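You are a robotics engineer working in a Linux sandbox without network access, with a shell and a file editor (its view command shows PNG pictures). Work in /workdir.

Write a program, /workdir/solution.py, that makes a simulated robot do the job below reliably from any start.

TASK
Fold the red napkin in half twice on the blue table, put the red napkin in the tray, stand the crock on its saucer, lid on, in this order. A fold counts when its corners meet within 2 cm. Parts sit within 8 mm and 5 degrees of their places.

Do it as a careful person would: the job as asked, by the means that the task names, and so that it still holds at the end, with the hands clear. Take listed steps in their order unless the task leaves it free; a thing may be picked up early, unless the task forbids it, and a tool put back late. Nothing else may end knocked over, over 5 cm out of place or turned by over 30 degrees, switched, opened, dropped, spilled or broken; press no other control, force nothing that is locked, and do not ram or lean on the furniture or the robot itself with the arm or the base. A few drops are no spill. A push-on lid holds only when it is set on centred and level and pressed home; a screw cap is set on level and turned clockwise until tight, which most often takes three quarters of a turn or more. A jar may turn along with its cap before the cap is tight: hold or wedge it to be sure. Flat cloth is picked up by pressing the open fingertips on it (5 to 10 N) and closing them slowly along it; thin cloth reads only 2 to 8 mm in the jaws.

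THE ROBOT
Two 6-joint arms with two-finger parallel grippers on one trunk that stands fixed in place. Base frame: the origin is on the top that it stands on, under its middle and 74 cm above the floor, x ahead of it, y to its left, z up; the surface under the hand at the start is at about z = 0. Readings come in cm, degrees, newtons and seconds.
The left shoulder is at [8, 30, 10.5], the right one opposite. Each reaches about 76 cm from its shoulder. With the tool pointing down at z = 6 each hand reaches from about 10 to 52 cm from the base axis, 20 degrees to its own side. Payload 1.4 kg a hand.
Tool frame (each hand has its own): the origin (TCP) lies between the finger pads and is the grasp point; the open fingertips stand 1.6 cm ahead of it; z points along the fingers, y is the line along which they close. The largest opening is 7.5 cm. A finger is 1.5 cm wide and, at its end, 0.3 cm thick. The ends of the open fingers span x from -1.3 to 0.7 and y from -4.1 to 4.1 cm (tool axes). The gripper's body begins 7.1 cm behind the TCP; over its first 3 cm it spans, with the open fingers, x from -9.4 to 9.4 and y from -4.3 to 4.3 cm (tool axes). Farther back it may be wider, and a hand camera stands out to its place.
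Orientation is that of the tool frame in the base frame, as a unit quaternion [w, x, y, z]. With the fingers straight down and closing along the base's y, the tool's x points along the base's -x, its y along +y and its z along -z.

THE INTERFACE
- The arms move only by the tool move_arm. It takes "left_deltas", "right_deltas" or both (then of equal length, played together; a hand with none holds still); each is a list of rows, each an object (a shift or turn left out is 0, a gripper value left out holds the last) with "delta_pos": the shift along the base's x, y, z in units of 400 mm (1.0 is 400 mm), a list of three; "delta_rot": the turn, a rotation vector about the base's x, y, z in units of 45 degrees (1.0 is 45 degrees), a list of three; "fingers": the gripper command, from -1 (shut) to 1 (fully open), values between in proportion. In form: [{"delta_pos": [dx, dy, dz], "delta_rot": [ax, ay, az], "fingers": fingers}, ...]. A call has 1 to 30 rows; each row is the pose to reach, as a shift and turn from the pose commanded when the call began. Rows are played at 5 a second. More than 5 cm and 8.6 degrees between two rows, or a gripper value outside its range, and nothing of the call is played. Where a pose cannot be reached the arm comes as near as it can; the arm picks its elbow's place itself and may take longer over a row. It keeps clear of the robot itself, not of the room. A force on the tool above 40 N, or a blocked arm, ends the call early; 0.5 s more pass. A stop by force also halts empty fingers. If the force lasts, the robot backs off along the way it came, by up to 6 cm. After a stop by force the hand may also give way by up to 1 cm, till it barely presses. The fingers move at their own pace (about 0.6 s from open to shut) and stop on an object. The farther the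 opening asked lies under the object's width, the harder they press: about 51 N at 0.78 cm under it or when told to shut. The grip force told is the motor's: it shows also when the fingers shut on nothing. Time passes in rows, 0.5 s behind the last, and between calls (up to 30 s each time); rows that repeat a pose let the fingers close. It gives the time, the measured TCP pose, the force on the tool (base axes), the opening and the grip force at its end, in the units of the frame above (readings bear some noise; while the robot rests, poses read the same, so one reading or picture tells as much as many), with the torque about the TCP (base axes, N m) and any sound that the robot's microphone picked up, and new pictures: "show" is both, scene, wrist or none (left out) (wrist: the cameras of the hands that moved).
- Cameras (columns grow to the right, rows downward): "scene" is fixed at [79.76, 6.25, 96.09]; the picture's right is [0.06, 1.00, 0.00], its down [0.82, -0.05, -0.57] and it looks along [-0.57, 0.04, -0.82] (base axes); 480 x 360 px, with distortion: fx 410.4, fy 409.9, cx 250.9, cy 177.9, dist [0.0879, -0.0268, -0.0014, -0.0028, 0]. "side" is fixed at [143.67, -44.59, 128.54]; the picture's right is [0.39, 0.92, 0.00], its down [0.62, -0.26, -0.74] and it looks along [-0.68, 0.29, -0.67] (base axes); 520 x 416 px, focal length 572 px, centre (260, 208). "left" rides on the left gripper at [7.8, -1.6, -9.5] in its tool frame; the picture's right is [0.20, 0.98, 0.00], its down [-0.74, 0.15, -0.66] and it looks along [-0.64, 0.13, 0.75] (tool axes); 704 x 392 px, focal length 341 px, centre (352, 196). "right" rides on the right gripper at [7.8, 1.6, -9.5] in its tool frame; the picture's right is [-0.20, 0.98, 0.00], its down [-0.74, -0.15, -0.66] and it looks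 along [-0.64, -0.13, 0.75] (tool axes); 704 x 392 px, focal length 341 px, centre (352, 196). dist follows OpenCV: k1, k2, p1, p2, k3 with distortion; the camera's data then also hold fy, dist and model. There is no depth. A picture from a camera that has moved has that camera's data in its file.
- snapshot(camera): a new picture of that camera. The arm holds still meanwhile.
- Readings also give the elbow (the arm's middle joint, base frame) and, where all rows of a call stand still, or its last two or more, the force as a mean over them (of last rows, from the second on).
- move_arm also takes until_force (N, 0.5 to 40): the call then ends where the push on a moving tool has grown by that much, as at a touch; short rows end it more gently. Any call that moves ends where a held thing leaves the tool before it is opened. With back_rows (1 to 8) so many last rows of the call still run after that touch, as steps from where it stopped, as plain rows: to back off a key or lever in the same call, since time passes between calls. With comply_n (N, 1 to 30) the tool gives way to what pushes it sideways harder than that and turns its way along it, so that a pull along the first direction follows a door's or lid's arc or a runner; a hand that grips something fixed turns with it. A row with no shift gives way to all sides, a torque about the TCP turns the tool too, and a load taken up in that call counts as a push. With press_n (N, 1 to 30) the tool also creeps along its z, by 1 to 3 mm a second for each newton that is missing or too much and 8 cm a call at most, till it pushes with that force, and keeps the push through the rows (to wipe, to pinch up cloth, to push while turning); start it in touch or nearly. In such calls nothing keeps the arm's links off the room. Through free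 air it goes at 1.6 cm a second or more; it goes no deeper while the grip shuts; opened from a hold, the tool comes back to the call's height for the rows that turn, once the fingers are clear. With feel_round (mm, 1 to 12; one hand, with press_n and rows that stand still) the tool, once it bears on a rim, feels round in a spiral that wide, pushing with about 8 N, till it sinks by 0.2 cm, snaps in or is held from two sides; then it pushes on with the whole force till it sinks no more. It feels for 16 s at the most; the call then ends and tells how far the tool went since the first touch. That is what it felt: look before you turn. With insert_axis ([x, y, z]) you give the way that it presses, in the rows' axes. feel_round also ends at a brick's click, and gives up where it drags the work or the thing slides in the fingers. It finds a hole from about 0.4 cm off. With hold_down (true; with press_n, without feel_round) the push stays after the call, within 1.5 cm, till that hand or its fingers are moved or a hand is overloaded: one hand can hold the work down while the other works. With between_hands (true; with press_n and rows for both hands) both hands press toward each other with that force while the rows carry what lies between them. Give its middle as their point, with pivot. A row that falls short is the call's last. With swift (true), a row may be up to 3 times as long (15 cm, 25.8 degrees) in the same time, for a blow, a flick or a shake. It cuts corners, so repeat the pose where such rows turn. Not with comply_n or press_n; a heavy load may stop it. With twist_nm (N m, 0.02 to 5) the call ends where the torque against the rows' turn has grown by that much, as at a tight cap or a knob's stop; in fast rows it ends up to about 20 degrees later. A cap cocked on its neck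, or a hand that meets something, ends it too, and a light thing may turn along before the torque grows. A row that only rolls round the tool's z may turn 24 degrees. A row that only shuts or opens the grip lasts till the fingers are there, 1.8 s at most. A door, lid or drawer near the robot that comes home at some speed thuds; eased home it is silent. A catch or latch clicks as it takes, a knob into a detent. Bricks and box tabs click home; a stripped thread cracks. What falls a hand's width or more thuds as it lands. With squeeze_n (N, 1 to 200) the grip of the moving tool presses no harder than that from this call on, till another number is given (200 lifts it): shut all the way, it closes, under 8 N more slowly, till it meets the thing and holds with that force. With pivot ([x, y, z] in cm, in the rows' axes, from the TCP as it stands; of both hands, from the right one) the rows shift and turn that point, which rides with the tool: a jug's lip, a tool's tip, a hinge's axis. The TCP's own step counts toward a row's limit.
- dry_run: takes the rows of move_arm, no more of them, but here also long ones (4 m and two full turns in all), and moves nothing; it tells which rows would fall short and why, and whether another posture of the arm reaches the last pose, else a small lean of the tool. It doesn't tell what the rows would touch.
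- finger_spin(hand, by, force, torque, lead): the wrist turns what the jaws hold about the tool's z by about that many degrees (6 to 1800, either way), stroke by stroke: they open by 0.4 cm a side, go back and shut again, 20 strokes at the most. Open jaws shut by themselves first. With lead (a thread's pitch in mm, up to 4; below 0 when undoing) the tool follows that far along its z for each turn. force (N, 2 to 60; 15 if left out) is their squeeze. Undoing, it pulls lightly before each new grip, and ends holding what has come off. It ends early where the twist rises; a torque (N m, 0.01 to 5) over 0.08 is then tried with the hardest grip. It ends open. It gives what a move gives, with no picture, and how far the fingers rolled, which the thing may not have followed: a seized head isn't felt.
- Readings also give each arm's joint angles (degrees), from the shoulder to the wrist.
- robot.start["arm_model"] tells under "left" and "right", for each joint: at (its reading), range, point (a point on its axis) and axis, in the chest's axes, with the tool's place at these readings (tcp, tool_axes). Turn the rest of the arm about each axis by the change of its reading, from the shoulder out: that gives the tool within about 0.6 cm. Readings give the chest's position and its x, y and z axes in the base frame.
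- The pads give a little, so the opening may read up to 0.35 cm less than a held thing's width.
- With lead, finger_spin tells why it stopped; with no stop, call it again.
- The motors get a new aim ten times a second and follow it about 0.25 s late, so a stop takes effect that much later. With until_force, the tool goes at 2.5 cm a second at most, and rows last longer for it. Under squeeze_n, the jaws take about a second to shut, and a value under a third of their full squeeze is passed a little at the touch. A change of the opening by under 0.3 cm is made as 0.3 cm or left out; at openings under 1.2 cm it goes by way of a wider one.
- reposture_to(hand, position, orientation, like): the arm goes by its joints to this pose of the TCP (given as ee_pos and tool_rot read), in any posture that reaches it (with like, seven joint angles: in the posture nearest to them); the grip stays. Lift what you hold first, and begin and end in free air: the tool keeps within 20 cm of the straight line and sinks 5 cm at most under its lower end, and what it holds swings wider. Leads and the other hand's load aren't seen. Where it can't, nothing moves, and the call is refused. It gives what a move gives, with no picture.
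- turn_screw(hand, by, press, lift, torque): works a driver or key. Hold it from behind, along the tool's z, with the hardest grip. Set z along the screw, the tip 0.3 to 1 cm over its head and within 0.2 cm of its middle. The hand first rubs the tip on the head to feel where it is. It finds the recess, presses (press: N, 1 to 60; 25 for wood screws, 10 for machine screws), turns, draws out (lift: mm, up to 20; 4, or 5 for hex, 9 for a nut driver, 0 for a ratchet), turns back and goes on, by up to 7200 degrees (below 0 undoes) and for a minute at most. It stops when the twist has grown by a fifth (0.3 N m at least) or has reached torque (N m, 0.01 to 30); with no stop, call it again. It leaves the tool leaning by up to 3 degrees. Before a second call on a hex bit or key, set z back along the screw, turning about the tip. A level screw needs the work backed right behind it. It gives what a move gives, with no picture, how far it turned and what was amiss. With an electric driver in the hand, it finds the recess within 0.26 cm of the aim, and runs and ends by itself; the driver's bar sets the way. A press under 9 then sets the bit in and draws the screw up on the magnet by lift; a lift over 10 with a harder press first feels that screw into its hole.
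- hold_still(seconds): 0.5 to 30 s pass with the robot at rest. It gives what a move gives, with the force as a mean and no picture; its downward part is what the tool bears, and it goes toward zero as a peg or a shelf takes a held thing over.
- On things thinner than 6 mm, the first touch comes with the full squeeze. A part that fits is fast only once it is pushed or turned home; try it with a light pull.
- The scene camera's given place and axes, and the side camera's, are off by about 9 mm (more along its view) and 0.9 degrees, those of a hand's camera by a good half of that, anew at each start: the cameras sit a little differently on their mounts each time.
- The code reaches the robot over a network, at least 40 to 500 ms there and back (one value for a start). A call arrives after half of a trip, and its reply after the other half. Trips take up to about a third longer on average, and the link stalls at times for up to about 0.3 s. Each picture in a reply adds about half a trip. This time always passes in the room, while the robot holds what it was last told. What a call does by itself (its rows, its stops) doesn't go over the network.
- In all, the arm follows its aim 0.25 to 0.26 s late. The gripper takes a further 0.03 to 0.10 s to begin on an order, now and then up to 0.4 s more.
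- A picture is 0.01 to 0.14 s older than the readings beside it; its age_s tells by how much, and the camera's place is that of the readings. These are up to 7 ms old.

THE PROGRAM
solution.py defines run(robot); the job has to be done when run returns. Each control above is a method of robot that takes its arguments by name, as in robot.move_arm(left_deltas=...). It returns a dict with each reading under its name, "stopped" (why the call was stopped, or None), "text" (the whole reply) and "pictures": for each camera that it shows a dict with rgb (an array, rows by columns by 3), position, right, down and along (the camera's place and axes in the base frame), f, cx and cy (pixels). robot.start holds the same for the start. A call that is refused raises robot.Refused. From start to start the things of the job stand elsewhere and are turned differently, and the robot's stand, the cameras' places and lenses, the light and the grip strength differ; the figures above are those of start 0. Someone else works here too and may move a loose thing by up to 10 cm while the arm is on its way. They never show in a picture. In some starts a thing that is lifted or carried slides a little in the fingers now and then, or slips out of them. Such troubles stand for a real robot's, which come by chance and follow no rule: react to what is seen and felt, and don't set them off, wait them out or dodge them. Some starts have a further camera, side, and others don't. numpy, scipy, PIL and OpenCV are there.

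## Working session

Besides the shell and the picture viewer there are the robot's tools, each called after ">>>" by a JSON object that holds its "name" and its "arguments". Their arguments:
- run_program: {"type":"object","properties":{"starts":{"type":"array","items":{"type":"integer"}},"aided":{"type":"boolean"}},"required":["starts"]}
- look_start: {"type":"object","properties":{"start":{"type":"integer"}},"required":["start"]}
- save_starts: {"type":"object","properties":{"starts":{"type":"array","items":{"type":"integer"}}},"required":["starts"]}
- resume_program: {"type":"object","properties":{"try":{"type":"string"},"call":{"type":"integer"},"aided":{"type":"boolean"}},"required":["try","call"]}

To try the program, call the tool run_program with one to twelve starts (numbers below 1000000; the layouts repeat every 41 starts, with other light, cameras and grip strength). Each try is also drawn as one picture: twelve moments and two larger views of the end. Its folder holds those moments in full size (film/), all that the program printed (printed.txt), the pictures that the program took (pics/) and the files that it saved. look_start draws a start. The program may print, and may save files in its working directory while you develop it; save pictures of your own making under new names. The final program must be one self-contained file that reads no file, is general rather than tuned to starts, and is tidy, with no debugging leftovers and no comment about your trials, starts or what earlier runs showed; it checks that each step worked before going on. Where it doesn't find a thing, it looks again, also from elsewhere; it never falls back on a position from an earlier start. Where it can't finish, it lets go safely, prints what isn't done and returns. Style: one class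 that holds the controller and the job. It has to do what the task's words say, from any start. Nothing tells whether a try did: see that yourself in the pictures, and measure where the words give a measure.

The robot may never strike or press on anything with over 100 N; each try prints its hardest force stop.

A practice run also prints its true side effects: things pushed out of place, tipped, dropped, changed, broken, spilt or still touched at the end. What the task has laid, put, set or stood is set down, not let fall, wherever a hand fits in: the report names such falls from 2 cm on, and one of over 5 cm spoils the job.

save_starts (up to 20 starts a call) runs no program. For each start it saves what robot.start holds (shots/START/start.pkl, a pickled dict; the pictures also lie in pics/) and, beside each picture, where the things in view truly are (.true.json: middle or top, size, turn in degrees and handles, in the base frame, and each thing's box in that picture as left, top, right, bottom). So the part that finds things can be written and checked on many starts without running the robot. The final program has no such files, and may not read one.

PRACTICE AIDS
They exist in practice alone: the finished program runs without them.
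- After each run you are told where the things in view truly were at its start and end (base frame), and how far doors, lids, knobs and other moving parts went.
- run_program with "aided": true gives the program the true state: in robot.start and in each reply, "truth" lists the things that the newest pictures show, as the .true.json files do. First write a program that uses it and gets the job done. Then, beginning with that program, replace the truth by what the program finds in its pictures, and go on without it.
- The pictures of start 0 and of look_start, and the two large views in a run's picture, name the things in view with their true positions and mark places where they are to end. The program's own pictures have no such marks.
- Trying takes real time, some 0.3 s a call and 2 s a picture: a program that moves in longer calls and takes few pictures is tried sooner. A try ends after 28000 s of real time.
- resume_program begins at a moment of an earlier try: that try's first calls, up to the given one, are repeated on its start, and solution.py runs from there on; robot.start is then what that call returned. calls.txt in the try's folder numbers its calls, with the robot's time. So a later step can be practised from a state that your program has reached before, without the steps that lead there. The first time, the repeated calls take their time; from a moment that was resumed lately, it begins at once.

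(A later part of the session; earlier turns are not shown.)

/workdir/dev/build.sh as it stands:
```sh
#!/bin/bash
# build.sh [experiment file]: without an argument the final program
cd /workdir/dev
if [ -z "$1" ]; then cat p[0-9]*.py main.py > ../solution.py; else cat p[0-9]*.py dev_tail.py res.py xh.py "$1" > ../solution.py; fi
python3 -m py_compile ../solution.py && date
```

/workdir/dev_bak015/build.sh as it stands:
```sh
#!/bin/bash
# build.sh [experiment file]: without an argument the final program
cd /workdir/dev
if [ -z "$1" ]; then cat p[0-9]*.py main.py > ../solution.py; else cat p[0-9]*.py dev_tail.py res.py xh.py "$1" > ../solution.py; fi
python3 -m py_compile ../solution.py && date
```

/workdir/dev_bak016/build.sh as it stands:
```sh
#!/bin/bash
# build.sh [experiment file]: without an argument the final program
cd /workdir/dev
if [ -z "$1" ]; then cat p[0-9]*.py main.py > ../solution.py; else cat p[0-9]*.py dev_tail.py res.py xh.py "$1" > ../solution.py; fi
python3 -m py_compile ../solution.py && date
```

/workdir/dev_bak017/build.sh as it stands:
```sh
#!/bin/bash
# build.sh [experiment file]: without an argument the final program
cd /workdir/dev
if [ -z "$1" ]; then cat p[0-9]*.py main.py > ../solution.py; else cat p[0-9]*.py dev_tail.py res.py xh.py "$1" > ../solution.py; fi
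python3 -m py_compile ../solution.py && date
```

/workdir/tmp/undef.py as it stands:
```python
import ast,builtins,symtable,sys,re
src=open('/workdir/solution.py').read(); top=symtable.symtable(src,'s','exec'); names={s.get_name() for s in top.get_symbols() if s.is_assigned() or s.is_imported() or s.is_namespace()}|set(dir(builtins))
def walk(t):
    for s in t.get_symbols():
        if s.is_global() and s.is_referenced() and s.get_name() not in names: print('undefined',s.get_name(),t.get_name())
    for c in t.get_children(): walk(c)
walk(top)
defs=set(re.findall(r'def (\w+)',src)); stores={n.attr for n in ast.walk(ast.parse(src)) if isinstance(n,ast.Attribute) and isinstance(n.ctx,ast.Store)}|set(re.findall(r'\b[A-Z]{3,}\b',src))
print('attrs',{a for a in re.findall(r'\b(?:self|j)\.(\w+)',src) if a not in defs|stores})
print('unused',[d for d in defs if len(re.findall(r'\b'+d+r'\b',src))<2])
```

```bash
cd /workdir; sed -n 200,234p /tmp/x_start41/log.txt | cut -c1-220; grep -n -B3 -A3 "variant" /tmp/x_start41/log.txt | cut -c1-200 | head -40; cat tmp/mock.py
```

```text
[-1 0s]     nap  [[0, 0, 0], [1, 0, 0], [1, 1, 0], [0, 1, 0]] 1 1 sides 1.0 1.0 | 1.0 1.0 diag 1.4 1.4
[-1 0s]  > draw_out shape492
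[-1 0s]   pinch left [30.5, -3.3] at [31.86 -1.94 -1.99] op 4.0 y [0.7, 0.7, 0.0] z [0.0, 0.0, -1.0] w 0.2 corner 1 at 31.7
[-1 0s] line 1353, in spread
    self.draw_out(shape)
    ~~~~~~~~~~~~~^^^^^^^
  File "<string>", line 145, in call
  File "<string>", line 100, in call
  File "/workdir/tmp/all.py", line 1235, in draw_out
    shape = self.map_napkin([far], ring(self.at(0, 5, 0, far), 9, 0.3), lambda xy: (xy - end[:2]) @ way > 12)
  File "<string>", line 42, in spy_map
  File "<string>", line 99, in map_napkin
  File "<string>", line 100, in call
  File "<string>", line 57, in map_napkin
IndexError: pop from empty list

[-1 0s] > put_down
[-1 0s]  let_go {'left': '[32.9, 22.4, 3.1]'}
[-1 0s]     nap held [[0, 0, 0], [1, 0, 0], [1, 1, 0], [0, 1, 0]] 1 1 sides 1.0 1.0 | 1.0 1.0 diag 1.4 1.4
[-1 0s] > spread
[-1 0s] Traceback (most recent call last):
  File "<string>", line 65, in experiment
  File "<string>", line 145, in call
  File "<string>", line 100, in call
  File "/workdir/tmp/all.py", line 1324, in spread
    shape = self.map_napkin(HANDS, guess)
  File "<string>", line 42, in spy_map
  File "<string>", line 99, in map_napkin
  File "<string>", line 100, in call
  File "<string>", line 57, in map_napkin
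IndexError: pop from empty list

[-1 0s] > put_down
[-1 0s] > spread
[-1 0s] Traceback (most recent call last):
42-[-1 0s]  map area 977 box [[53.1, 27.1], [21.9, 27.1], [21.9, -4.1], [53.1, -4.1]] sides [31.25 31.25 31.25 31.25] blunt [0.18 0.18 0.18 0.18] ragged 0.12
43-[-1 0s]     nap  [[0, 0, 0], [1, 0, 0], [1, 1, 0], [0, 1, 0]] 1 1 sides 1.0 1.0 | 1.0 1.0 diag 1.4 1.4
44-[-1 0s] < spread ([[53.1, 27.1], [21.9, 27.1], [21.9, -4.1], [53.1, -4.1]] {r:([22.9, -3.1] [0.7, 0.7]) l:([22.9, 26.1] [0.7, -0.7])})
45:[-1 0s] variant 5.2 2.3 None
46-[-1 0s] > fold_once [[53.1, 27.1], [21.9, 27.1], [21.9, -4.1], [53.1, -4.1]] {r:([22.9, -3.1] [0.7, 0.7]) l:([22.9, 26.1] [0.7, -0.7])}
47-[-1 0s]  > take_side {r:([22.9, -3.1] [0.7, 0.7]) l:([22.9, 26.1] [0.7, -0.7])}
48-[-1 0s]   pinch right [22.9, -3.1] at [24.76 -1.23 -1.76] op 5.2 y [-0.7, -0.7, -0.0] z [0.0, 0.0, -1.0] w 0.2 corner 1 at 24.6
--
143-[-1 0s]  map area 977 box [[53.1, 27.1], [21.9, 27.1], [21.9, -4.1], [53.1, -4.1]] sides [31.25 31.25 31.25 31.25] blunt [0.18 0.18 0.18 0.18] ragged 0.12
144-[-1 0s]     nap  [[0, 0, 0], [1, 0, 0], [1, 1, 0], [0, 1, 0]] 1 1 sides 1.0 1.0 | 1.0 1.0 diag 1.4 1.4
145-[-1 0s] < spread ([[53.1, 27.1], [21.9, 27.1], [21.9, -4.1], [53.1, -4.1]] {r:([22.7, -3.3] [0.7, 0.7]) l:([22.7, 26.3] [0.7, -0.7])})
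146:[-1 0s] variant 4.0 2.3 None
147-[-1 0s] > fold_once [[53.1, 27.1], [21.9, 27.1], [21.9, -4.1], [53.1, -4.1]] {r:([22.7, -3.3] [0.7, 0.7]) l:([22.7, 26.3] [0.7, -0.7])}
148-[-1 0s]  > take_side {r:([22.7, -3.3] [0.7, 0.7]) l:([22.7, 26.3] [0.7, -0.7])}
149-[-1 0s]   pinch right [22.7, -3.3] at [24.11 -1.87 -1.76] op 4.0 y [-0.7, -0.7, -0.0] z [0.0, 0.0, -1.0] w 0.2 corner 1 at 24.0
"""Kinematic dry run of the whole job on the layouts' true places."""
exec(open('/workdir/tmp/rep.py').read())
import traceback, time
def fake_places(j,s):
    T=things(s)
    for n in RIMS: j.places[n]=vec(*T[NAMES[n]]['centre'][:2],0)
    j.places['tray']=vec(*T['tray']['centre'][:2],T['tray']['yaw'],-0.5)
    j.places['napkin']=vec(*T['red napkin']['centre'][:2],0)
    t=([v for k,v in T.items() if 'table' in k]+[dict(top=[T['tray']['centre'][0]-18.5,T['tray']['centre'][1]-35],yaw=90)])[0]; xy=plane(MAP_ORIGIN,MAP_STEP,MAP_SHAPE,0)[...,:2]
    c=t.get('centre') or t.get('top'); loc=np.abs((xy-c[:2])@turn(UP,t['yaw'])[:2,:2]); j.top=((loc[...,0]<69.5)&(loc[...,1]<37)).astype(np.uint8); j.inside=cv2.distanceTransform(j.top, cv2.DIST_L2, 3) * MAP_STEP - 1
class MockRobot:
    class Refused(Exception): pass
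    def __init__(s):
        st=pickle.load(open('/workdir/shots/0/start.pkl','rb')); s.start={k:v for k,v in st.items() if k!='pictures'}; s.st=dict(s.start); s.notes=[]; s.stage=''; s.t=0; s.thick=0.2
    def reposture_to(s,**kw): return s.st
    def move_arm(s,swift=False,**kw):
        st=dict(s.st,stopped=None,text=''); n=0; tracks={}
        for h in HANDS:
            p0,R0=vec(*s.st[h+'_ee_pos']),from_quat(s.st[h+'_tool_rot']); rows=kw.get(h+'_deltas'); tracks[h]=[joints(h,p0,R0)]
            if not rows: continue
            pp,RR=p0,R0; n=len(rows); tracks[h]=[]
            for r in rows:
                p=p0+40*vec(*r['delta_pos']); R=Rotation.from_rotvec(45*vec(*r['delta_rot']),degrees=True).as_matrix()@R0
                k=3 if swift else 1
                if np.linalg.norm(p-pp)>5*k or np.linalg.norm(rotvec(R@RR.T))>8.6*k: s.notes.append((s.stage,'ROW',h,np.linalg.norm(p-pp).round(1),np.linalg.norm(rotvec(R@RR.T)).round(1)))
                assert -1<=r['fingers']<=1
                pp,RR=p,R; q=joints(h,p,R); tracks[h].append(q)
                if slack(q)<-1: s.notes.append((s.stage,'limit',h,np.round(q).tolist()))
                if gap(body(h,q)[7:],np.vstack([body(h,q)[:2],[*BASE[h],4,5]]))<-0.3 or gap(body(h,q)[2:],POLE)<3: s.notes.append((s.stage,'self',h))
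            st[h+'_ee_pos']=p.tolist(); st[h+'_tool_rot']=to_quat(R); w=(r['fingers']+1)*3.75
            st[h+'_width']=w if w>0 else (s.st[h+'_width'] if s.st[h+'_width']<0.1 or s.st[h+'_width']==s.thick else (s.thick if p[2]<3 or s.thick>0.3 and p[2]<12 else 0))
        g=min(gap(body('left',tracks['left'][min(i,len(tracks['left'])-1)]),body('right',tracks['right'][min(i,len(tracks['right'])-1)])) for i in range(n))
        if g<3: s.notes.append((s.stage,'gap',round(g,1)))
        if g<3 and os.environ.get('V'):
            for i in range(n):
                q=[tracks[h][min(i,len(tracks[h])-1)] for h in HANDS]; a,b=body('left',q[0]),body('right',q[1]); D=np.linalg.norm(a[:,None,:3]-b[None,:,:3],axis=2)-a[:,None,3]-b[None,:,3]
                if D.min()==g: print(s.stage,i,n,round(g,1),np.unravel_index(D.argmin(),D.shape),a[-1,:3].round(),b[-1,:3].round(),np.round(q[0]),np.round(q[1]))
        s.t+=0.2*n+0.9; s.st=st; return st
def poly(P):
    P=np.array(P)[:,:2]; pts=plane(P.mean(0)-40,CELL,(CELLS,CELLS),0)[...,:2]; m=np.zeros((CELLS,CELLS),np.uint8)
    cv2.fillPoly(m,[np.round((P-pts[0,0])/CELL).astype(np.int32)[:,::-1]],1); return shape_of(pts,m)
class Mock(Job):
    def look(s,name): return None
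    def command(s,hand,p,R):
        try: return super().command(hand,p,R)
        except Unfinished:
            raise Unfinished(f"reach {hand} {p} r {np.linalg.norm(p[:2]-BASE[hand]):.0f} az {heading(p[:2]-BASE[hand]):.0f} y {R[:,1]} z {R[:,2]}")
    def drawn(s,before,ends): return ends
    def survey(s): s.swing(REST)
    def locate(s,name,hand):
        s.visit({hand:s.lookout(hand,outline(name,s.places[name])[::4],0.0)},0.0); return s.places[name]
    def rect(s,c,a,b,R=None):
        R=s.axes if R is None else R
        return [c+R@vec(u*a/2,v*b/2,0) for u,v in ((1,1),(-1,1),(-1,-1),(1,-1))]
    def map_napkin(s,hands,guess,matters=None,sharp=0):
        hand=min(hands,key=lambda h: np.linalg.norm(guess.mean(0)[:2]-BASE[h])); s.visit({hand:s.lookout(hand,guess,0.0)},0.0)
        F=s.far; k=s.script.pop(0)
        if k=='half' and guess[0,2]>0.9: k='quarter' if guess[0,2]<1.5 else 'tray'
        if k=='heap':
            if np.linalg.norm(s.places['napkin'][:2]-BASE[s.near])>57: s.script.insert(0,'heap'); P=ring(s.places['napkin'],8); s.places['napkin']=s.middle; return poly(P)
            return poly(ring(s.places['napkin'],8)*1+np.random.default_rng(0).normal(0,.3,(48,3)))
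        if k=='drag': return poly([s.at(-4,-20,0,F),s.at(6,0,0,F),s.at(1,10,0,F),s.at(-8,0,0,F)])
        if k=='tri': return poly([s.at(-13,-18,0,F),s.at(8,0,0,F),s.at(-13,18,0,F)])
        if k=='near': return poly(s.rect(s.at(-1,0,0,F),24,31))
        if k=='messy': return poly(s.rect(s.at(-1,0,0,F),28,31))
        if k=='skew': return poly(s.rect(s.at(1,0,0,F),28,28))
        if k=='flat': return poly(s.rect(s.middle,31,31))
        if k=='half': return poly(s.rect(guess.mean(0),15.4,31))
        if k=='quarter': return poly(s.rect(guess.mean(0),15.4,15.4))
        if k=='tray': return poly(s.rect(vec(*s.places['tray'][:2],0),15.4,15.4,turn(UP,s.places['tray'][2])))
    def stretch(s,middle,turns,span):
        span=36 if s.script[0]=='tri' else 29
        s.carry({h:[(middle+s.axes[:,1]*side*(span+2)/2,turns[h])] for h,side in zip(HANDS,(1,-1))}); return span
    def watch(s,*a): return []
    def second_folds(s,box,shifts):
        for r in super().second_folds(box,shifts):
            if len(shifts)>1: s.robot.notes.append(('shift',r[0].round().tolist(),r[1][0],r[3].mean(0).round().tolist(),r[4].mean(0).round().tolist()))
            yield r
    def move(s,name,goal,base=None):
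        s.robot.thick={'crock':0.45,'lid':2.2}[name]; s.robot.notes.append((name,s.plan_move(name,s.places[name],goal)))
        r=super().move(name,goal,base); s.robot.thick=0.2; return r
    def both(s,grip):
        r=super().both(grip)
        if r is None: s.robot.notes.append((s.robot.stage,'NOGRIP'))
        return r
    def leeway(s,poses):
        try: return super().leeway(poses)
        except Unfinished: raise Unfinished('leeway '+' '.join(f"{h} {p} x {R[:,0]} z {R[:,2]}" for h,p,R in poses if s.posture(h,p,R) is None))
    def smooth(s,box,ks):
        s.n=0; super().smooth(box,ks)
        if s.n<len(ks): s.robot.notes.append((s.robot.stage,'NOSTROKE',len(ks)-s.n))
    def stroke(s,grips): s.n+=len(grips); super().stroke(grips)
    def let_go(s,hands,opening=4.0):
        if opening==3.0: s.robot.notes.append((s.robot.stage[:6]+str(len(hands)),'lean',[round(math.degrees(math.acos(min(1,-s.pose(h)[1][2,2])))) for h in hands]))
        super().let_go(hands,opening)
def staged(name):
    inner=getattr(Mock,name)
    def call(s,*a,**k):
        old,s.robot.stage=s.robot.stage,name
        r=inner(s,*a,**k); s.robot.stage=old; return r
    setattr(Mock,name,call)
for n in ('spread','open_out','draw_out','lay_out','fold_once','fold_again','to_tray','stack','make_way','map_napkin','locate','lift_heap','take','take_side','smooth','carry_over','shove'): staged(n)
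measure=lambda views,name,place: np.array(place)
if __name__=='__main__':
  for s in map(int,sys.argv[1:]):
    r=MockRobot(); j=Mock(r); t0=time.time()
    try: fake_places(j,s)
    except Exception as e: print(s,'no shot'); continue
    j.script=['heap','drag','tri','near','near','messy','flat',]+['half']*9; err=''; room=0
    try:
        j.prepare()
        sq=np.array([j.at(u,v,0,'left')[:2] for u in np.linspace(-15.6,15.6,17) for v in np.linspace(-15.6,15.6,17)]); room=j.clearance(sq).min()
        box,grips=j.spread(); j.smooth(box,FAR); j.smooth(box,NEAR); j.ROUTE=os.environ.get('R'); j.to_tray(j.fold_again(j.fold_once(box,grips))); j.stack('crock','saucer',WELL); j.stack('lid','crock',SEAT); j.swing(REST)
    except Unfinished as e: err='UNFINISHED '+r.stage+' '+str(e)+' '+' < '.join(f.name for f in traceback.extract_tb(e.__traceback__)[::-1] if f.name!='call')
    notes=[]
    for n in r.notes:
        if n[:2] not in [m[:2] for m in notes]: notes.append(n)
    print(s,j.middle[:2],round(heading(j.axes[:,0])),j.near[0],f'room {room:.1f} t {r.t:.0f} cpu {time.time()-t0:.0f}',err,' '.join(' '.join(map(str,n)).replace("'",'')+';' for n in notes),flush=True)
```

```bash
cd /workdir; rm -rf /tmp/x_start41; cp -r dev dev_bak018; dev/build.sh x12.py; python3 tmp/undef.py 2>&1 | tail -5
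```

```text
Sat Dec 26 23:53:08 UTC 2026
attrs set()
unused ['__getattr__']
```

>>> {"name": "run_program", "arguments": {"starts": [202,206,293,439,345,540,586,470,494,372,660,702], "aided": true}}

```text
start 202: the program ran to its end; ended at 592 s after 359 calls; force stops 0; side effects: none; picture: runs/018_start202/film.png
truly, at the start (base frame, cm): red napkin middle [27.4, 30.9, 2.1], its own corners [[35.0, 31.0, 0.1], [27.9, 37.2, 0.1], [14.9, 31.1, 0.5], [30.0, 24.7, 2.0]], 19% lying open; blue table top [14.5, 35.0, 0.0], turned 90.0 degrees; tray tray top [33.0, 70.0, 0.6], turned 90.0 degrees; saucer middle [39.9, 7.3, 0.8], turned 17.0 degrees; soup crock middle [36.6, -11.6, 3.3], turned 92.0 degrees; crock lid middle [16.9, 0.7, 2.0], turned -63.0 degrees; tray middle [33.0, 70.0, 1.1], turned 90.0 degrees
truly, at the end (base frame, cm): red napkin middle [20.5, 35.8, 0.6], its own corners [[21.9, 57.1, 0.8], [25.9, 37.5, 0.1], [18.8, 14.7, 0.1], [27.4, 35.9, 0.1]], 34% lying open; blue table top [14.5, 35.0, 0.0], turned 90.0 degrees; tray tray top [33.0, 70.0, 0.6], turned 90.0 degrees; saucer middle [39.9, 7.3, 0.8], turned 17.0 degrees; soup crock middle [36.6, -11.6, 3.3], turned 92.0 degrees; crock lid middle [16.9, 0.7, 2.0], turned -63.0 degrees

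start 206: the program ran to its end; ended at 583 s after 398 calls; force stops 0; side effects: none; picture: runs/018_start206/film.png
truly, at the start (base frame, cm): red napkin middle [27.8, -27.8, 1.6], its own corners [[36.4, -27.3, 1.4], [28.4, -21.0, 0.1], [17.4, -26.3, 0.2], [25.6, -43.5, 0.1]], 28% lying open; blue table top [19.5, -30.0, 0.0], turned 90.0 degrees; tray tray top [38.0, 5.0, 0.6], turned 90.0 degrees; saucer middle [40.2, -73.2, 0.8], turned 6.0 degrees; soup crock middle [24.0, -77.4, 3.3], turned 18.0 degrees; crock lid middle [11.2, -50.1, 2.0], turned 45.0 degrees; tray middle [38.0, 5.0, 1.1], turned 90.0 degrees
truly, at the end (base frame, cm): red napkin middle [36.2, -24.2, 0.1], its own corners [[49.9, -7.5, 1.2], [52.8, -37.2, 0.1], [22.4, -41.5, 0.1], [19.9, -11.7, 0.9]], 99% lying open; blue table top [19.5, -30.0, 0.0], turned 90.0 degrees; tray tray top [38.0, 5.0, 0.6], turned 90.0 degrees; saucer middle [40.2, -73.2, 0.8], turned 6.0 degrees; soup crock middle [24.0, -77.4, 3.3], turned 18.0 degrees; crock lid middle [6.3, -47.3, 2.0], turned 47.0 degrees

start 293: the program ran to its end; ended at 595 s after 393 calls; force stops 1, the hardest at 40 N; side effects: none; picture: runs/018_start293/film.png
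truly, at the start (base frame, cm): red napkin middle [21.5, 37.1, 1.9], its own corners [[28.8, 32.8, 0.7], [26.2, 41.5, 0.1], [16.8, 45.3, 0.1], [18.5, 28.9, 0.1]], 20% lying open; blue table top [14.5, 35.0, 0.0], turned 90.0 degrees; tray tray top [33.0, 70.0, 0.6], turned 90.0 degrees; saucer middle [42.6, 2.8, 0.8], turned -134.0 degrees; soup crock middle [18.5, -1.3, 3.3], turned 119.0 degrees; crock lid middle [17.0, 17.7, 2.0], turned 47.0 degrees; tray middle [33.0, 70.0, 1.1], turned 90.0 degrees
truly, at the end (base frame, cm): red napkin middle [36.1, 43.7, 2.5], its own corners [[37.9, 34.9, 0.8], [32.1, 48.9, 0.1], [36.5, 37.7, 2.4], [41.6, 44.6, 0.1]], 17% lying open; blue table top [14.5, 35.0, 0.0], turned 90.0 degrees; tray tray top [33.0, 70.0, 0.6], turned 90.0 degrees; saucer middle [42.6, 2.8, 0.8], turned -134.0 degrees; soup crock middle [18.5, -1.3, 3.3], turned 119.0 degrees; crock lid middle [31.0, -7.4, 2.0], turned 33.0 degrees

start 439: the program ran to its end; ended at 746 s after 531 calls; force stops 0; side effects: none; picture: runs/018_start439/film.png
truly, at the start (base frame, cm): red napkin middle [22.0, 38.1, 2.4], its own corners [[29.4, 37.5, 0.4], [22.9, 43.3, 0.1], [11.9, 41.9, 0.1], [25.4, 33.3, 0.1]], 18% lying open; blue table top [14.5, 35.0, 0.0], turned 90.0 degrees; tray tray top [33.0, 70.0, 0.6], turned 90.0 degrees; saucer middle [39.2, 17.8, 0.8], turned 2.0 degrees; soup crock middle [9.7, -10.1, 3.3], turned 91.0 degrees; crock lid middle [19.3, 14.8, 2.0], turned -178.0 degrees; tray middle [33.0, 70.0, 1.1], turned 90.0 degrees
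truly, at the end (base frame, cm): red napkin middle [29.8, 65.6, 1.5], its own corners [[32.8, 50.0, 0.7], [31.8, 55.2, 0.1], [40.0, 77.3, 2.2], [40.9, 76.6, 1.2]], 42% lying open; blue table top [14.5, 35.0, 0.0], turned 90.0 degrees; tray tray top [33.0, 70.0, 0.6], turned 90.0 degrees; saucer middle [39.2, 17.8, 0.8], turned 2.0 degrees; soup crock middle [9.7, -10.1, 3.3], turned 91.0 degrees; crock lid middle [19.3, 14.8, 2.0], turned -178.0 degrees

start 345: the program ran to its end; ended at 567 s after 392 calls; force stops 0; side effects: none; picture: runs/018_start345/film.png
truly, at the start (base frame, cm): red napkin middle [22.7, 38.1, 2.1], its own corners [[30.0, 34.5, 0.6], [26.8, 43.4, 0.1], [11.4, 43.6, 0.1], [23.5, 31.5, 2.1]], 19% lying open; blue table top [14.5, 35.0, 0.0], turned 90.0 degrees; tray tray top [33.0, 70.0, 0.6], turned 90.0 degrees; saucer middle [39.0, 11.0, 0.8], turned 145.0 degrees; soup crock middle [20.6, -9.4, 3.3], turned -74.0 degrees; crock lid middle [16.9, 9.5, 2.0], turned 107.0 degrees; tray middle [33.0, 70.0, 1.1], turned 90.0 degrees
truly, at the end (base frame, cm): red napkin middle [29.3, -16.6, 0.3], its own corners [[17.8, -4.0, 1.7], [20.6, -27.9, 0.1], [41.9, -34.3, 0.1], [45.7, -3.4, 0.1]], 84% lying open; blue table top [14.5, 35.0, 0.0], turned 90.0 degrees; tray tray top [33.0, 70.0, 0.6], turned 90.0 degrees; saucer middle [39.0, 11.0, 0.8], turned 145.0 degrees; soup crock middle [6.6, -12.2, 3.3], turned -38.0 degrees; crock lid middle [16.9, 9.5, 2.0], turned 107.0 degrees

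start 540: the program ran to its end; ended at 579 s after 408 calls; force stops 0; side effects: tray tray was pushed out of place; picture: runs/018_start540/film.png
truly, at the start (base frame, cm): red napkin middle [34.6, 15.0, 1.5], its own corners [[41.6, 14.3, 0.1], [35.3, 20.9, 0.1], [25.5, 19.4, 0.3], [29.6, -0.2, 0.3]], 27% lying open; blue table top [19.5, 10.0, 0.0], turned 90.0 degrees; tray tray top [38.0, 45.0, 0.6], turned 90.0 degrees; saucer middle [42.6, -7.2, 0.8], turned -45.0 degrees; soup crock middle [29.2, -28.7, 3.3], turned 82.0 degrees; crock lid middle [17.0, -13.8, 2.0], turned 163.0 degrees; tray middle [38.0, 45.0, 1.1], turned 90.0 degrees
truly, at the end (base frame, cm): red napkin middle [35.9, 15.9, 0.1], its own corners [[51.8, 30.5, 1.0], [48.5, 0.3, 0.1], [21.6, 1.6, 0.1], [21.4, 32.1, 1.3]], 94% lying open; blue table top [19.5, 10.0, 0.0], turned 90.0 degrees; tray tray top [30.8, 17.9, 0.7], turned -28.0 degrees; saucer middle [42.6, -7.2, 0.8], turned -45.0 degrees; soup crock middle [29.2, -28.7, 3.3], turned 82.0 degrees; crock lid middle [17.0, -13.8, 2.0], turned 163.0 degrees; tray middle [30.8, 17.9, 1.2], turned -28.0 degrees

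start 586: the program ran to its end; ended at 45 s after 39 calls; force stops 0; side effects: none; picture: runs/018_start586/film.png
truly, at the start (base frame, cm): red napkin middle [33.4, 10.5, 1.8], its own corners [[40.6, 9.9, 1.1], [34.2, 15.8, 0.1], [21.3, 10.3, 0.3], [37.0, 3.1, 0.1]], 19% lying open; blue table top [19.5, 5.0, 0.0], turned 90.0 degrees; tray tray top [38.0, 40.0, 0.6], turned 90.0 degrees; saucer middle [40.1, -10.7, 0.8], turned 102.0 degrees; soup crock middle [36.5, -37.1, 3.3], turned 27.0 degrees; crock lid middle [12.1, -10.9, 2.0], turned 58.0 degrees; tray middle [38.0, 40.0, 1.1], turned 90.0 degrees
truly, at the end (base frame, cm): red napkin middle [33.4, 10.5, 1.8], its own corners [[40.6, 9.9, 1.1], [34.2, 15.8, 0.1], [21.3, 10.3, 0.3], [37.0, 3.1, 0.1]], 19% lying open; blue table top [19.5, 5.0, 0.0], turned 90.0 degrees; tray tray top [38.0, 40.0, 0.6], turned 90.0 degrees; saucer middle [40.1, -10.7, 0.8], turned 102.0 degrees; soup crock middle [36.5, -37.1, 3.3], turned 27.0 degrees; crock lid middle [12.1, -10.9, 2.0], turned 58.0 degrees
EXC

start 470: the program ran to its end; ended at 608 s after 371 calls; force stops 2, the hardest at 44 N; side effects: tray tray was pushed out of place; picture: runs/018_start470/film.png
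truly, at the start (base frame, cm): red napkin middle [16.9, 12.7, 1.6], its own corners [[25.2, 13.6, 0.9], [18.1, 19.8, 0.1], [6.8, 13.2, 0.1], [13.2, -1.8, 0.1]], 25% lying open; blue table top [9.5, 10.0, 0.0], turned 90.0 degrees; tray tray top [28.0, 45.0, 0.6], turned 90.0 degrees; saucer middle [32.0, -7.4, 0.8], turned -77.0 degrees; soup crock middle [20.7, -34.2, 3.3], turned -33.0 degrees; crock lid middle [8.0, -13.1, 2.0], turned 152.0 degrees; tray middle [28.0, 45.0, 1.1], turned 90.0 degrees
truly, at the end (base frame, cm): red napkin middle [31.2, 15.5, 0.2], its own corners [[13.8, 27.7, 1.5], [42.0, 31.7, 1.4], [49.6, 3.6, -0.7], [20.0, -1.5, 0.7]], 95% lying open; blue table top [9.5, 10.0, 0.0], turned 90.0 degrees; tray tray top [19.7, 46.5, 0.6], turned 45.0 degrees; saucer middle [32.0, -7.4, 0.8], turned -77.0 degrees; soup crock middle [20.7, -34.2, 3.3], turned -33.0 degrees; crock lid middle [8.0, -13.1, 2.0], turned 152.0 degrees; tray middle [19.7, 46.5, 1.1], turned 45.0 degrees

start 494: the program ran to its end; ended at 676 s after 484 calls; force stops 0; side effects: none; picture: runs/018_start494/film.png
truly, at the start (base frame, cm): red napkin middle [26.7, 14.2, 2.0], its own corners [[33.9, 12.5, 1.0], [28.5, 19.7, 0.1], [17.6, 17.6, 0.1], [30.0, 8.6, 0.7]], 18% lying open; blue table top [14.5, 10.0, 0.0], turned 90.0 degrees; tray tray top [33.0, 45.0, 0.6], turned 90.0 degrees; saucer middle [38.4, -15.5, 0.8], turned 77.0 degrees; soup crock middle [30.6, -33.6, 3.3], turned 150.0 degrees; crock lid middle [13.8, -12.3, 2.0], turned -91.0 degrees; tray middle [33.0, 45.0, 1.1], turned 90.0 degrees
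truly, at the end (base frame, cm): red napkin middle [30.5, 43.7, 1.6], its own corners [[39.8, 49.6, 1.2], [38.6, 50.4, 0.9], [39.1, 50.3, 0.8], [36.9, 46.4, 0.7]], 26% lying open; blue table top [14.5, 10.0, 0.0], turned 90.0 degrees; tray tray top [33.0, 45.0, 0.6], turned 90.0 degrees; saucer middle [38.4, -15.5, 0.8], turned 77.0 degrees; soup crock middle [30.6, -33.6, 3.3], turned 150.0 degrees; crock lid middle [13.8, -12.3, 2.0], turned -91.0 degrees; tray middle [33.0, 45.0, 1.1], turned 90.0 degrees

start 372: the program ran to its end; ended at 720 s after 492 calls; force stops 0; side effects: none; picture: runs/018_start372/film.png
truly, at the start (base frame, cm): red napkin middle [27.0, 7.0, 2.0], its own corners [[31.6, 2.1, 0.3], [31.0, 10.8, 0.1], [20.2, 15.2, 0.1], [25.7, 4.0, 5.0]], 19% lying open; blue table top [14.5, 5.0, 0.0], turned 90.0 degrees; tray tray top [33.0, 40.0, 0.6], turned 90.0 degrees; saucer middle [41.0, -21.2, 0.8], turned -86.0 degrees; soup crock middle [23.4, -40.0, 3.3], turned 66.0 degrees; crock lid middle [20.0, -14.6, 2.0], turned 133.0 degrees; tray middle [33.0, 40.0, 1.1], turned 90.0 degrees
truly, at the end (base frame, cm): red napkin middle [31.9, 36.7, 2.1], its own corners [[38.7, 47.5, 0.7], [36.5, 47.4, 2.1], [36.3, 46.9, 1.6], [37.8, 27.4, 0.1]], 29% lying open; blue table top [14.5, 5.0, 0.0], turned 90.0 degrees; tray tray top [31.9, 40.9, 0.6], turned 90.0 degrees; saucer middle [41.0, -21.2, 0.8], turned -86.0 degrees; soup crock middle [23.4, -40.0, 3.3], turned 66.0 degrees; crock lid middle [20.0, -14.6, 2.0], turned 133.0 degrees; tray middle [31.9, 40.9, 1.1], turned 90.0 degrees

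start 660: the program ran to its end; ended at 587 s after 432 calls; force stops 0; side effects: none; picture: runs/018_start660/film.png
truly, at the start (base frame, cm): red napkin middle [28.7, 11.8, 2.1], its own corners [[35.8, 9.0, 0.5], [31.6, 18.2, 0.1], [19.4, 18.0, 0.1], [31.0, 5.0, 1.7]], 19% lying open; blue table top [14.5, 5.0, 0.0], turned 90.0 degrees; tray tray top [33.0, 40.0, 0.6], turned 90.0 degrees; saucer middle [37.5, -37.0, 0.8], turned 54.0 degrees; soup crock middle [18.7, -35.1, 3.3], turned 71.0 degrees; crock lid middle [15.7, -12.4, 2.0], turned 68.0 degrees; tray middle [33.0, 40.0, 1.1], turned 90.0 degrees
truly, at the end (base frame, cm): red napkin middle [29.0, 6.6, 0.1], its own corners [[41.3, -11.1, 0.1], [11.7, -4.3, 0.7], [16.0, 24.0, 0.1], [46.7, 19.4, 0.1]], 97% lying open; blue table top [14.5, 5.0, 0.0], turned 90.0 degrees; tray tray top [32.6, 40.7, 0.6], turned 87.0 degrees; saucer middle [37.5, -37.0, 0.8], turned 54.0 degrees; soup crock middle [18.7, -35.1, 3.3], turned 71.0 degrees; crock lid middle [15.7, -12.5, 2.0], turned 69.0 degrees; tray middle [32.6, 40.7, 1.1], turned 87.0 degrees

start 702: the program ran to its end; ended at 577 s after 413 calls; force stops 0; side effects: tray tray was pushed out of place; picture: runs/018_start702/film.png
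truly, at the start (base frame, cm): red napkin middle [26.1, 16.1, 2.2], its own corners [[32.9, 12.7, 0.1], [28.5, 21.2, 0.1], [17.0, 20.6, 0.1], [26.4, 9.6, 0.5]], 19% lying open; tray tray top [38.0, 50.0, 0.6], turned 90.0 degrees; saucer middle [46.5, -22.5, 0.8], turned 110.0 degrees; soup crock middle [24.8, -24.3, 3.3], turned 168.0 degrees; crock lid middle [15.5, -9.5, 2.0], turned -3.0 degrees; tray middle [38.0, 50.0, 1.1], turned 90.0 degrees
truly, at the end (base frame, cm): red napkin middle [38.6, 3.2, 0.1], its own corners [[22.8, 17.8, 0.6], [53.1, 18.4, 1.0], [54.5, -11.0, 0.1], [24.6, -11.5, 0.1]], 97% lying open; blue table top [19.5, 15.0, 0.0], turned 90.0 degrees; tray tray top [34.1, 38.2, 0.6], turned -30.0 degrees; saucer middle [46.5, -22.5, 0.8], turned 110.0 degrees; soup crock middle [23.1, -29.8, 3.3], turned 168.0 degrees; crock lid middle [15.5, -9.5, 2.0], turned -3.0 degrees; tray middle [34.1, 38.2, 1.1], turned -30.0 degrees
```

```bash
cd /workdir; for d in runs/018_*; do echo "== $d"; grep -E "variant|FOLD|TRAY|LIES|NEAT| X |Unfinished|Error|moved|WATCH| zone" $d/log.txt | cut -c1-170 | awk '{k=$3" "$4" "$5; if (k!=p || $3!="moved") print; p=k}' | head -48; done
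```

```text
== runs/018_start202
[21 26s] zone [30. 34.  0.] 0.0 left ()
== runs/018_start206
[21 24s] zone [ 32.  -27.5   0. ] 5.0 right ()
[156 230s] variant 5.2 2.3 None
[161 238s]      moved crock lid [11.2, -50.1, 2.0] [6.3, -47.3, 2.0] tilt 0
[177 257s]  WATCH {'lid': array([  6.14, -47.23,  -0.  ])}
[183 266s]  LIES (1.4, 30.5)
[183 266s]  NEAT yes (1.4, 30.5)
[183 266s] FOLD1 (1.4, 30.5)
[199 291s]  LIES (1.5, 30.4)
[214 309s]  LIES (1.4, 29.6)
[234 336s]  LIES (4.0, 4.6)
[245 351s]  LIES (3.3, 3.7)
[249 356s]  NEAT yes (3.3, 3.7)
[249 356s] FOLD2 (3.3, 3.7)
[268 384s]  LIES (3.7, 5.2)
[279 400s]  LIES (3.9, 5.0)
[283 405s]  NEAT no (3.9, 5.0)
[283 405s]  X to_tray the napkin did not get into the tray
[283 405s] Unfinished('the napkin did not get into the tray')
[290 413s]  zone [ 31. -28.   0.] 5.0 right ()
== runs/018_start293
[21 22s] zone [31.  30.5  0. ] -5.0 left ('lid',)
[25 31s]       moved crock lid [17.0, 17.7, 2.0] [18.3, 17.1, 2.0] tilt 0
[28 33s]    WATCH {'lid': array([25.28, 14.13, -0.  ])}
[46 51s]       moved crock lid [25.3, 13.9, 2.0] [25.3, 13.9, 3.2] tilt 0
[124 174s]    X lay_out the napkin slipped out of the fingers
[124 174s]   X open_out the napkin slipped out of the fingers
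[124 174s]  X spread the napkin slipped out of the fingers
[124 174s] Unfinished('the napkin slipped out of the fingers')
[387 588s]    X lay_out the napkin slipped out of the fingers
[387 588s]   X open_out the napkin slipped out of the fingers
[387 588s]  X spread the napkin slipped out of the fingers
[387 588s] Unfinished('the napkin slipped out of the fingers')
== runs/018_start345
[21 22s] zone [ 33.5 -15.5   0. ] 0.0 right ('crock',)
[31 35s]       moved soup crock [20.6, -9.4, 3.3] [20.9, -9.3, 3.4] tilt 2
[167 232s] variant 4.0 2.3 None
[192 265s]  LIES (2.6, 31.1)
[192 265s]  NEAT yes (2.6, 31.1)
[192 265s] FOLD1 (2.6, 31.1)
[206 286s]  LIES (3.0, 29.3)
[220 307s]  LIES (1.9, 29.4)
[239 329s]  LIES (2.2, 2.8)
[250 344s]  LIES (1.7, 2.1)
[254 350s]  NEAT yes (1.7, 2.1)
[254 350s] FOLD2 (1.7, 2.1)
[275 387s]  LIES (4.0, 5.2)
[280 393s]  LIES (4.0, 5.2)
[284 399s]  NEAT no (4.0, 5.2)
[284 399s] TRAY (4.0, 5.2) [32.1, 70.2, 1.4] [33.0, 70.0, 1.1]
== runs/018_start372
[21 26s] zone [33.5  9.5  0. ] 0.0 left ()
[143 229s] variant 5.2 2.3 hang
[203 304s]   X take_side a hand did not get to the napkin
[203 304s]  X fold_once a hand did not get to the napkin
[203 304s] Unfinished('a hand did not get to the napkin')
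[246 364s] variant 4.0 2.3 None
[266 390s]   X take_side a hand did not get to the napkin
[266 390s]  X fold_once a hand did not get to the napkin
[266 390s] Unfinished('a hand did not get to the napkin')
[311 454s]      moved tray [33.0, 40.0, 1.1] [31.8, 40.9, 1.1] tilt 0
[324 476s]  WATCH {'tray': array([31.53, 40.9 ,  0.04,  0.52])}
[328 482s]  zone [32.5  9.   0. ] -5.0 left ()
[368 542s] variant 5.2 3.2 None
[393 578s]  LIES (3.4, 31.1)
[393 578s]  NEAT no (3.4, 31.1)
[393 578s] FOLD1 (3.4, 31.1)
[410 602s]  LIES (3.7, 30.6)
[425 624s]  LIES (3.0, 30.9)
[447 654s]  LIES (2.2, 3.3)
[458 670s]  LIES (2.0, 2.9)
[462 674s]  NEAT yes (2.0, 2.9)
[462 674s] FOLD2 (2.0, 2.9)
[479 701s]  LIES (19.6, 20.1)
[484 709s]  LIES (19.6, 20.1)
[488 715s]  NEAT no (19.6, 20.1)
[488 715s]  X to_tray the napkin did not get into the tray
[488 715s] Unfinished('the napkin did not get into the tray')
== runs/018_start439
[21 21s] zone [34.  -9.5  0. ] 0.0 right ()
[152 212s] variant 4.0 3.2 None
[177 247s]  LIES (3.0, 30.6)
[177 247s]  NEAT yes (3.0, 30.6)
[177 247s] FOLD1 (3.0, 30.6)
[191 267s]  LIES (3.3, 30.2)
[205 285s]  LIES (2.2, 30.0)
[226 309s]  LIES (12.0, 12.1)
[240 327s]  LIES (11.9, 12.1)
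[244 332s]  NEAT yes (11.9, 12.1)
[244 332s] FOLD2 (11.9, 12.1)
[385 539s] variant 5.2 2.3 None
[413 577s]  LIES (3.2, 30.1)
[413 577s]  NEAT yes (3.2, 30.1)
[413 577s] FOLD1 (3.2, 30.1)
[431 602s]  LIES (3.4, 30.1)
[448 626s]  LIES (3.4, 29.3)
[469 650s]  LIES (2.8, 3.7)
[482 667s]  LIES (2.8, 3.7)
[486 673s]  NEAT yes (2.8, 3.7)
[486 673s] FOLD2 (2.8, 3.7)
[509 715s]  LIES (4.6, 25.3)
[523 735s]  LIES (5.3, 28.3)
[527 741s]  NEAT no (5.3, 28.3)
[527 741s]  X to_tray the napkin did not get into the tray
[527 741s] Unfinished('the napkin did not get into the tray')
== runs/018_start470
[21 27s] zone [31.5 16.5  0. ] 0.0 left ()
[107 178s]      moved tray [28.0, 45.0, 1.1] [30.7, 44.8, 1.7] tilt 3
[108 180s]      moved tray [30.7, 44.8, 1.7] [30.2, 42.3, 1.4] tilt 1
[109 181s]      moved tray [30.2, 42.3, 1.4] [46.0, 33.5, 30.9] tilt 62
[110 186s]      moved tray [46.0, 33.5, 30.9] [45.6, 36.4, 31.0] tilt 62
[111 187s]      moved tray [45.6, 36.4, 31.0] [44.8, 39.5, 30.9] tilt 63
[112 188s]      moved tray [44.8, 39.5, 30.9] [44.0, 42.3, 31.0] tilt 62
[113 189s]      moved tray [44.0, 42.3, 31.0] [43.1, 44.9, 31.1] tilt 61
[114 190s]      moved tray [43.1, 44.9, 31.1] [42.4, 47.6, 31.2] tilt 59
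[115 192s]      moved tray [42.4, 47.6, 31.2] [61.0, 46.9, 26.6] tilt 52
[116 194s]      moved tray [61.0, 46.9, 26.6] [26.6, 47.1, 2.9] tilt 6
[117 199s]     moved tray [26.6, 47.1, 2.9] [26.4, 47.2, 1.1] tilt 0
[122 205s]  WATCH {'tray': array([25.38, 48.15, 12.05,  0.49])}
[124 207s]  zone [31.5 16.5  0. ] 0.0 left ()
[160 272s]   WATCH {'tray': array([27.01, 48.64, 11.1 ,  0.49])}
[185 316s]  WATCH {'tray': array([25.45, 48.11, 12.74,  0.49])}
[189 324s]  zone [31.5 16.5  0. ] 0.0 left ()
[201 344s]      moved tray [26.4, 47.2, 1.1] [25.8, 47.7, 1.1] tilt 0
[202 346s]      moved tray [25.8, 47.7, 1.1] [25.0, 47.5, 1.1] tilt 0
[245 412s]      moved tray [25.0, 47.5, 1.1] [25.0, 44.8, 1.1] tilt 0
[247 416s]      moved tray [25.1, 44.7, 1.1] [24.8, 45.2, 1.1] tilt 0
[252 421s]   WATCH {'tray': array([25.31, 46.59, 12.2 ,  0.49])}
[264 436s]   WATCH {'tray': array([23.77, 46.18, 12.94,  0.49])}
[269 442s]      moved tray [24.5, 45.1, 1.1] [23.8, 44.2, 1.1] tilt 0
[270 444s]      moved tray [23.8, 44.2, 1.1] [22.6, 42.8, 1.1] tilt 0
[277 453s]   WATCH {'tray': array([21.74, 43.92, 12.24,  0.49])}
[283 461s]      moved tray [22.6, 42.8, 1.1] [21.1, 42.5, 1.1] tilt 0
[284 463s]      moved tray [21.1, 42.5, 1.1] [21.0, 44.0, 1.1] tilt 0
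[285 465s]      moved tray [21.0, 44.0, 1.1] [32.3, 31.4, 16.5] tilt 65
[286 468s]      moved tray [32.3, 31.4, 16.5] [33.1, 33.5, 16.6] tilt 65
[287 470s]      moved tray [33.1, 33.5, 16.6] [34.2, 35.8, 16.8] tilt 66
[288 471s]      moved tray [34.2, 35.8, 16.8] [34.7, 36.8, 17.6] tilt 69
[289 472s]      moved tray [34.7, 36.8, 17.6] [53.8, 37.2, 16.5] tilt 66
[290 475s]      moved tray [53.8, 37.2, 16.5] [19.7, 46.3, 1.1] tilt 0
[296 485s]  WATCH {'tray': array([18.24, 46.85, 44.84,  0.49])}
[302 495s]  zone [29.  15.5  0. ] 9.999999999999998 left ()
== runs/018_start494
[21 25s] zone [33. 12.  0.] 0.0 left ()
[134 193s]   X smooth a hand did not get to the napkin
[134 193s]  X spread a hand did not get to the napkin
[134 193s] Unfinished('a hand did not get to the napkin')
[277 395s]   X take_side a hand did not get to the napkin
[277 395s]  X spread a hand did not get to the napkin
[277 395s] Unfinished('a hand did not get to the napkin')
[338 481s] variant 4.0 2.3 hang
[390 546s]  LIES (2.9, 30.5)
[390 546s]  NEAT yes (2.9, 30.5)
[390 546s] FOLD1 (2.9, 30.5)
[402 564s]  LIES (3.1, 30.1)
[418 586s]  LIES (2.8, 30.1)
[439 611s]  LIES (2.4, 3.1)
[448 622s]  LIES (1.9, 2.0)
[452 628s]  NEAT yes (1.9, 2.0)
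[452 628s] FOLD2 (1.9, 2.0)
[471 658s]  LIES (4.3, 4.5)
[476 665s]  LIES (4.3, 4.5)
[480 671s]  NEAT no (4.3, 4.5)
[480 671s]  X to_tray the napkin did not get into the tray
[480 671s] Unfinished('the napkin did not get into the tray')
== runs/018_start540
[21 25s] zone [38.  16.5  0. ] 0.0 left ()
[166 236s]      moved tray [38.0, 45.0, 1.1] [37.0, 47.0, 1.1] tilt 0
[170 241s]  WATCH {'tray': array([36.92, 47.09, -7.39,  0.39])}
[174 246s]  zone [38.  16.5  0. ] 0.0 left ()
[192 267s] variant 5.2 2.3 None
[217 302s]  LIES (3.4, 30.5)
[217 302s]  NEAT no (3.4, 30.5)
[217 302s] FOLD1 (3.4, 30.5)
[231 322s]  LIES (3.5, 30.3)
[249 346s]  LIES (3.7, 30.4)
[270 373s]  LIES (2.1, 3.6)
[281 389s]  LIES (2.3, 4.0)
[285 394s]  NEAT yes (2.3, 4.0)
[285 394s] FOLD2 (2.3, 4.0)
[300 415s]  LIES (2.6, 3.7)
[309 426s]  LIES (2.8, 3.7)
[313 431s]  NEAT no (2.8, 3.7)
[313 431s] TRAY (2.8, 3.7) [36.9, 46.3, 1.4] [37.0, 47.1, 1.1]
[396 555s]      moved tray [37.0, 47.1, 1.1] [36.9, 46.9, 1.8] tilt 3
[397 556s]      moved tray [36.9, 46.9, 1.8] [35.7, 44.2, 1.4] tilt 1
[398 558s]      moved tray [35.7, 44.2, 1.4] [46.7, 21.7, 42.8] tilt 54
[399 562s]      moved tray [46.7, 21.7, 42.8] [46.6, 23.6, 42.9] tilt 54
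[400 563s]      moved tray [46.6, 23.6, 42.9] [46.6, 25.3, 43.3] tilt 56
[402 565s]      moved tray [46.3, 26.6, 44.7] [62.8, 25.1, 42.3] tilt 64
[403 568s]      moved tray [62.8, 25.1, 42.3] [30.5, 18.1, 1.9] tilt 3
[404 572s]     moved tray [30.5, 18.1, 1.9] [30.8, 17.9, 1.2] tilt 0
== runs/018_start586
[21 28s] zone [20.  -0.5  0. ] -5.0 right ('lid',)
[39 44s]   X park the lid is not to be seen
[39 44s]  X make_way the lid is not to be seen
    raise Unfinished(f"the {name} is not to be seen")
<run_path>.Unfinished: the lid is not to be seen
== runs/018_start660
[21 22s] zone [34.5 10.   0. ] 0.0 left ()
[122 171s]      moved tray [33.0, 40.0, 1.1] [32.8, 40.6, 1.1] tilt 0
[146 204s] variant 4.0 2.3 None
[173 240s]  LIES (9.4, 34.4)
[173 240s]  NEAT no (9.4, 34.4)
[173 240s] FOLD1 (9.4, 34.4)
[399 542s]   X take_side the napkin could not be pinched
[399 542s]  X spread the napkin could not be pinched
[399 542s] Unfinished('the napkin could not be pinched')
== runs/018_start702
[16 16s]    moved soup crock [24.8, -24.3, 3.3] [23.1, -29.8, 3.3] tilt 0
[21 25s] zone [37.5 13.   0. ] 0.0 left ()
[24 29s]  WATCH {'crock': array([ 22.88, -29.7 ,   0.  ])}
[24 29s]  zone [37.5 13.   0. ] 0.0 left ()
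[180 252s]      moved tray [38.0, 50.0, 1.1] [41.8, 49.5, 1.2] tilt 1
[181 254s]      moved tray [41.8, 49.5, 1.2] [41.4, 47.9, 1.3] tilt 1
[182 255s]      moved tray [41.4, 47.9, 1.3] [52.4, 30.4, 32.0] tilt 54
[183 259s]      moved tray [52.4, 30.4, 32.0] [52.6, 32.7, 32.7] tilt 54
[184 260s]      moved tray [52.6, 32.7, 32.7] [52.1, 35.4, 32.3] tilt 54
[185 261s]      moved tray [52.1, 35.4, 32.3] [51.6, 38.4, 32.4] tilt 54
[186 262s]      moved tray [51.6, 38.4, 32.4] [51.1, 41.3, 32.6] tilt 54
[187 263s]      moved tray [51.1, 41.3, 32.6] [67.5, 40.5, 28.9] tilt 53
[188 265s]      moved tray [67.5, 40.5, 28.9] [35.8, 35.5, 2.9] tilt 3
[189 269s]     moved tray [35.8, 35.5, 2.9] [35.7, 35.5, 1.1] tilt 0
[288 415s]   WATCH {'tray': array([ 36.86,  37.64, -24.37,   0.  ])}
[296 423s]  zone [39.  3.  0.] 0.0 left ()
[318 445s]      moved tray [36.6, 37.4, 1.1] [35.8, 37.7, 1.1] tilt 0
[320 448s]      moved tray [35.6, 37.8, 1.1] [34.1, 38.2, 1.1] tilt 0
[325 453s]   WATCH {'tray': array([ 34.41,  38.42, -29.68,   0.  ])}
[345 481s]  zone [39.  3.  0.] 0.0 left ()
```

```bash
cd /workdir; cat runs/018_start586/log.txt | cut -c1-200 | tail -50
```

```text
[21 28s] errors [ 0.    0.    0.    0.    0.    0.   -0.07  0.1   0.16  0.16  0.01 -0.27  0.    0.    0.  ] [-0.04  0.08  0.06  0.95 -0.37  2.1  -0.38 -0.59  0.97 -0.15 -0.08  0.11  0.04  0.05  0.04]
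[21 28s] place err saucer [ 0.18 -0.08] lid [0.21 0.13] crock [-0.02 -0.15] tray [ 0.56 -0.05] yaw -0.44849436201566373
[21 28s] zone [20.  -0.5  0. ] -5.0 right ('lid',)
[21 28s] > make_way lid
[21 28s]  > park lid 
[39 44s]   X park the lid is not to be seen
[39 44s]  X make_way the lid is not to be seen
[39 44s] Traceback (most recent call last):
  File "solution.py", line 1896, in run
    experiment(job)
    ~~~~~~~~~~^^^^^
  File "solution.py", line 1978, in experiment
    j.prepare()
    ~~~~~~~~~^^
  File "solution.py", line 1695, in prepare
    self.make_room()
    ~~~~~~~~~~~~~~^^
  File "solution.py", line 1699, in make_room
    self.make_way(name)
    ~~~~~~~~~~~~~^^^^^^
  File "solution.py", line 1870, in call
    r = inner(self, *a, **kw)
  File "solution.py", line 1689, in make_way
    self.park(name, cost)
    ~~~~~~~~~^^^^^^^^^^^^
  File "solution.py", line 1870, in call
    r = inner(self, *a, **kw)
  File "solution.py", line 1677, in park
    self.locate(name, self.nearer_hand(name))
    ~~~~~~~~~~~^^^^^^^^^^^^^^^^^^^^^^^^^^^^^^
  File "solution.py", line 1843, in locate
    view = super().locate(name, hand); p = self.places[name]
  File "solution.py", line 1556, in locate
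    raise Unfinished(f"the {name} is not to be seen")
<run_path>.Unfinished: the lid is not to be seen

[39 44s] real 120
```

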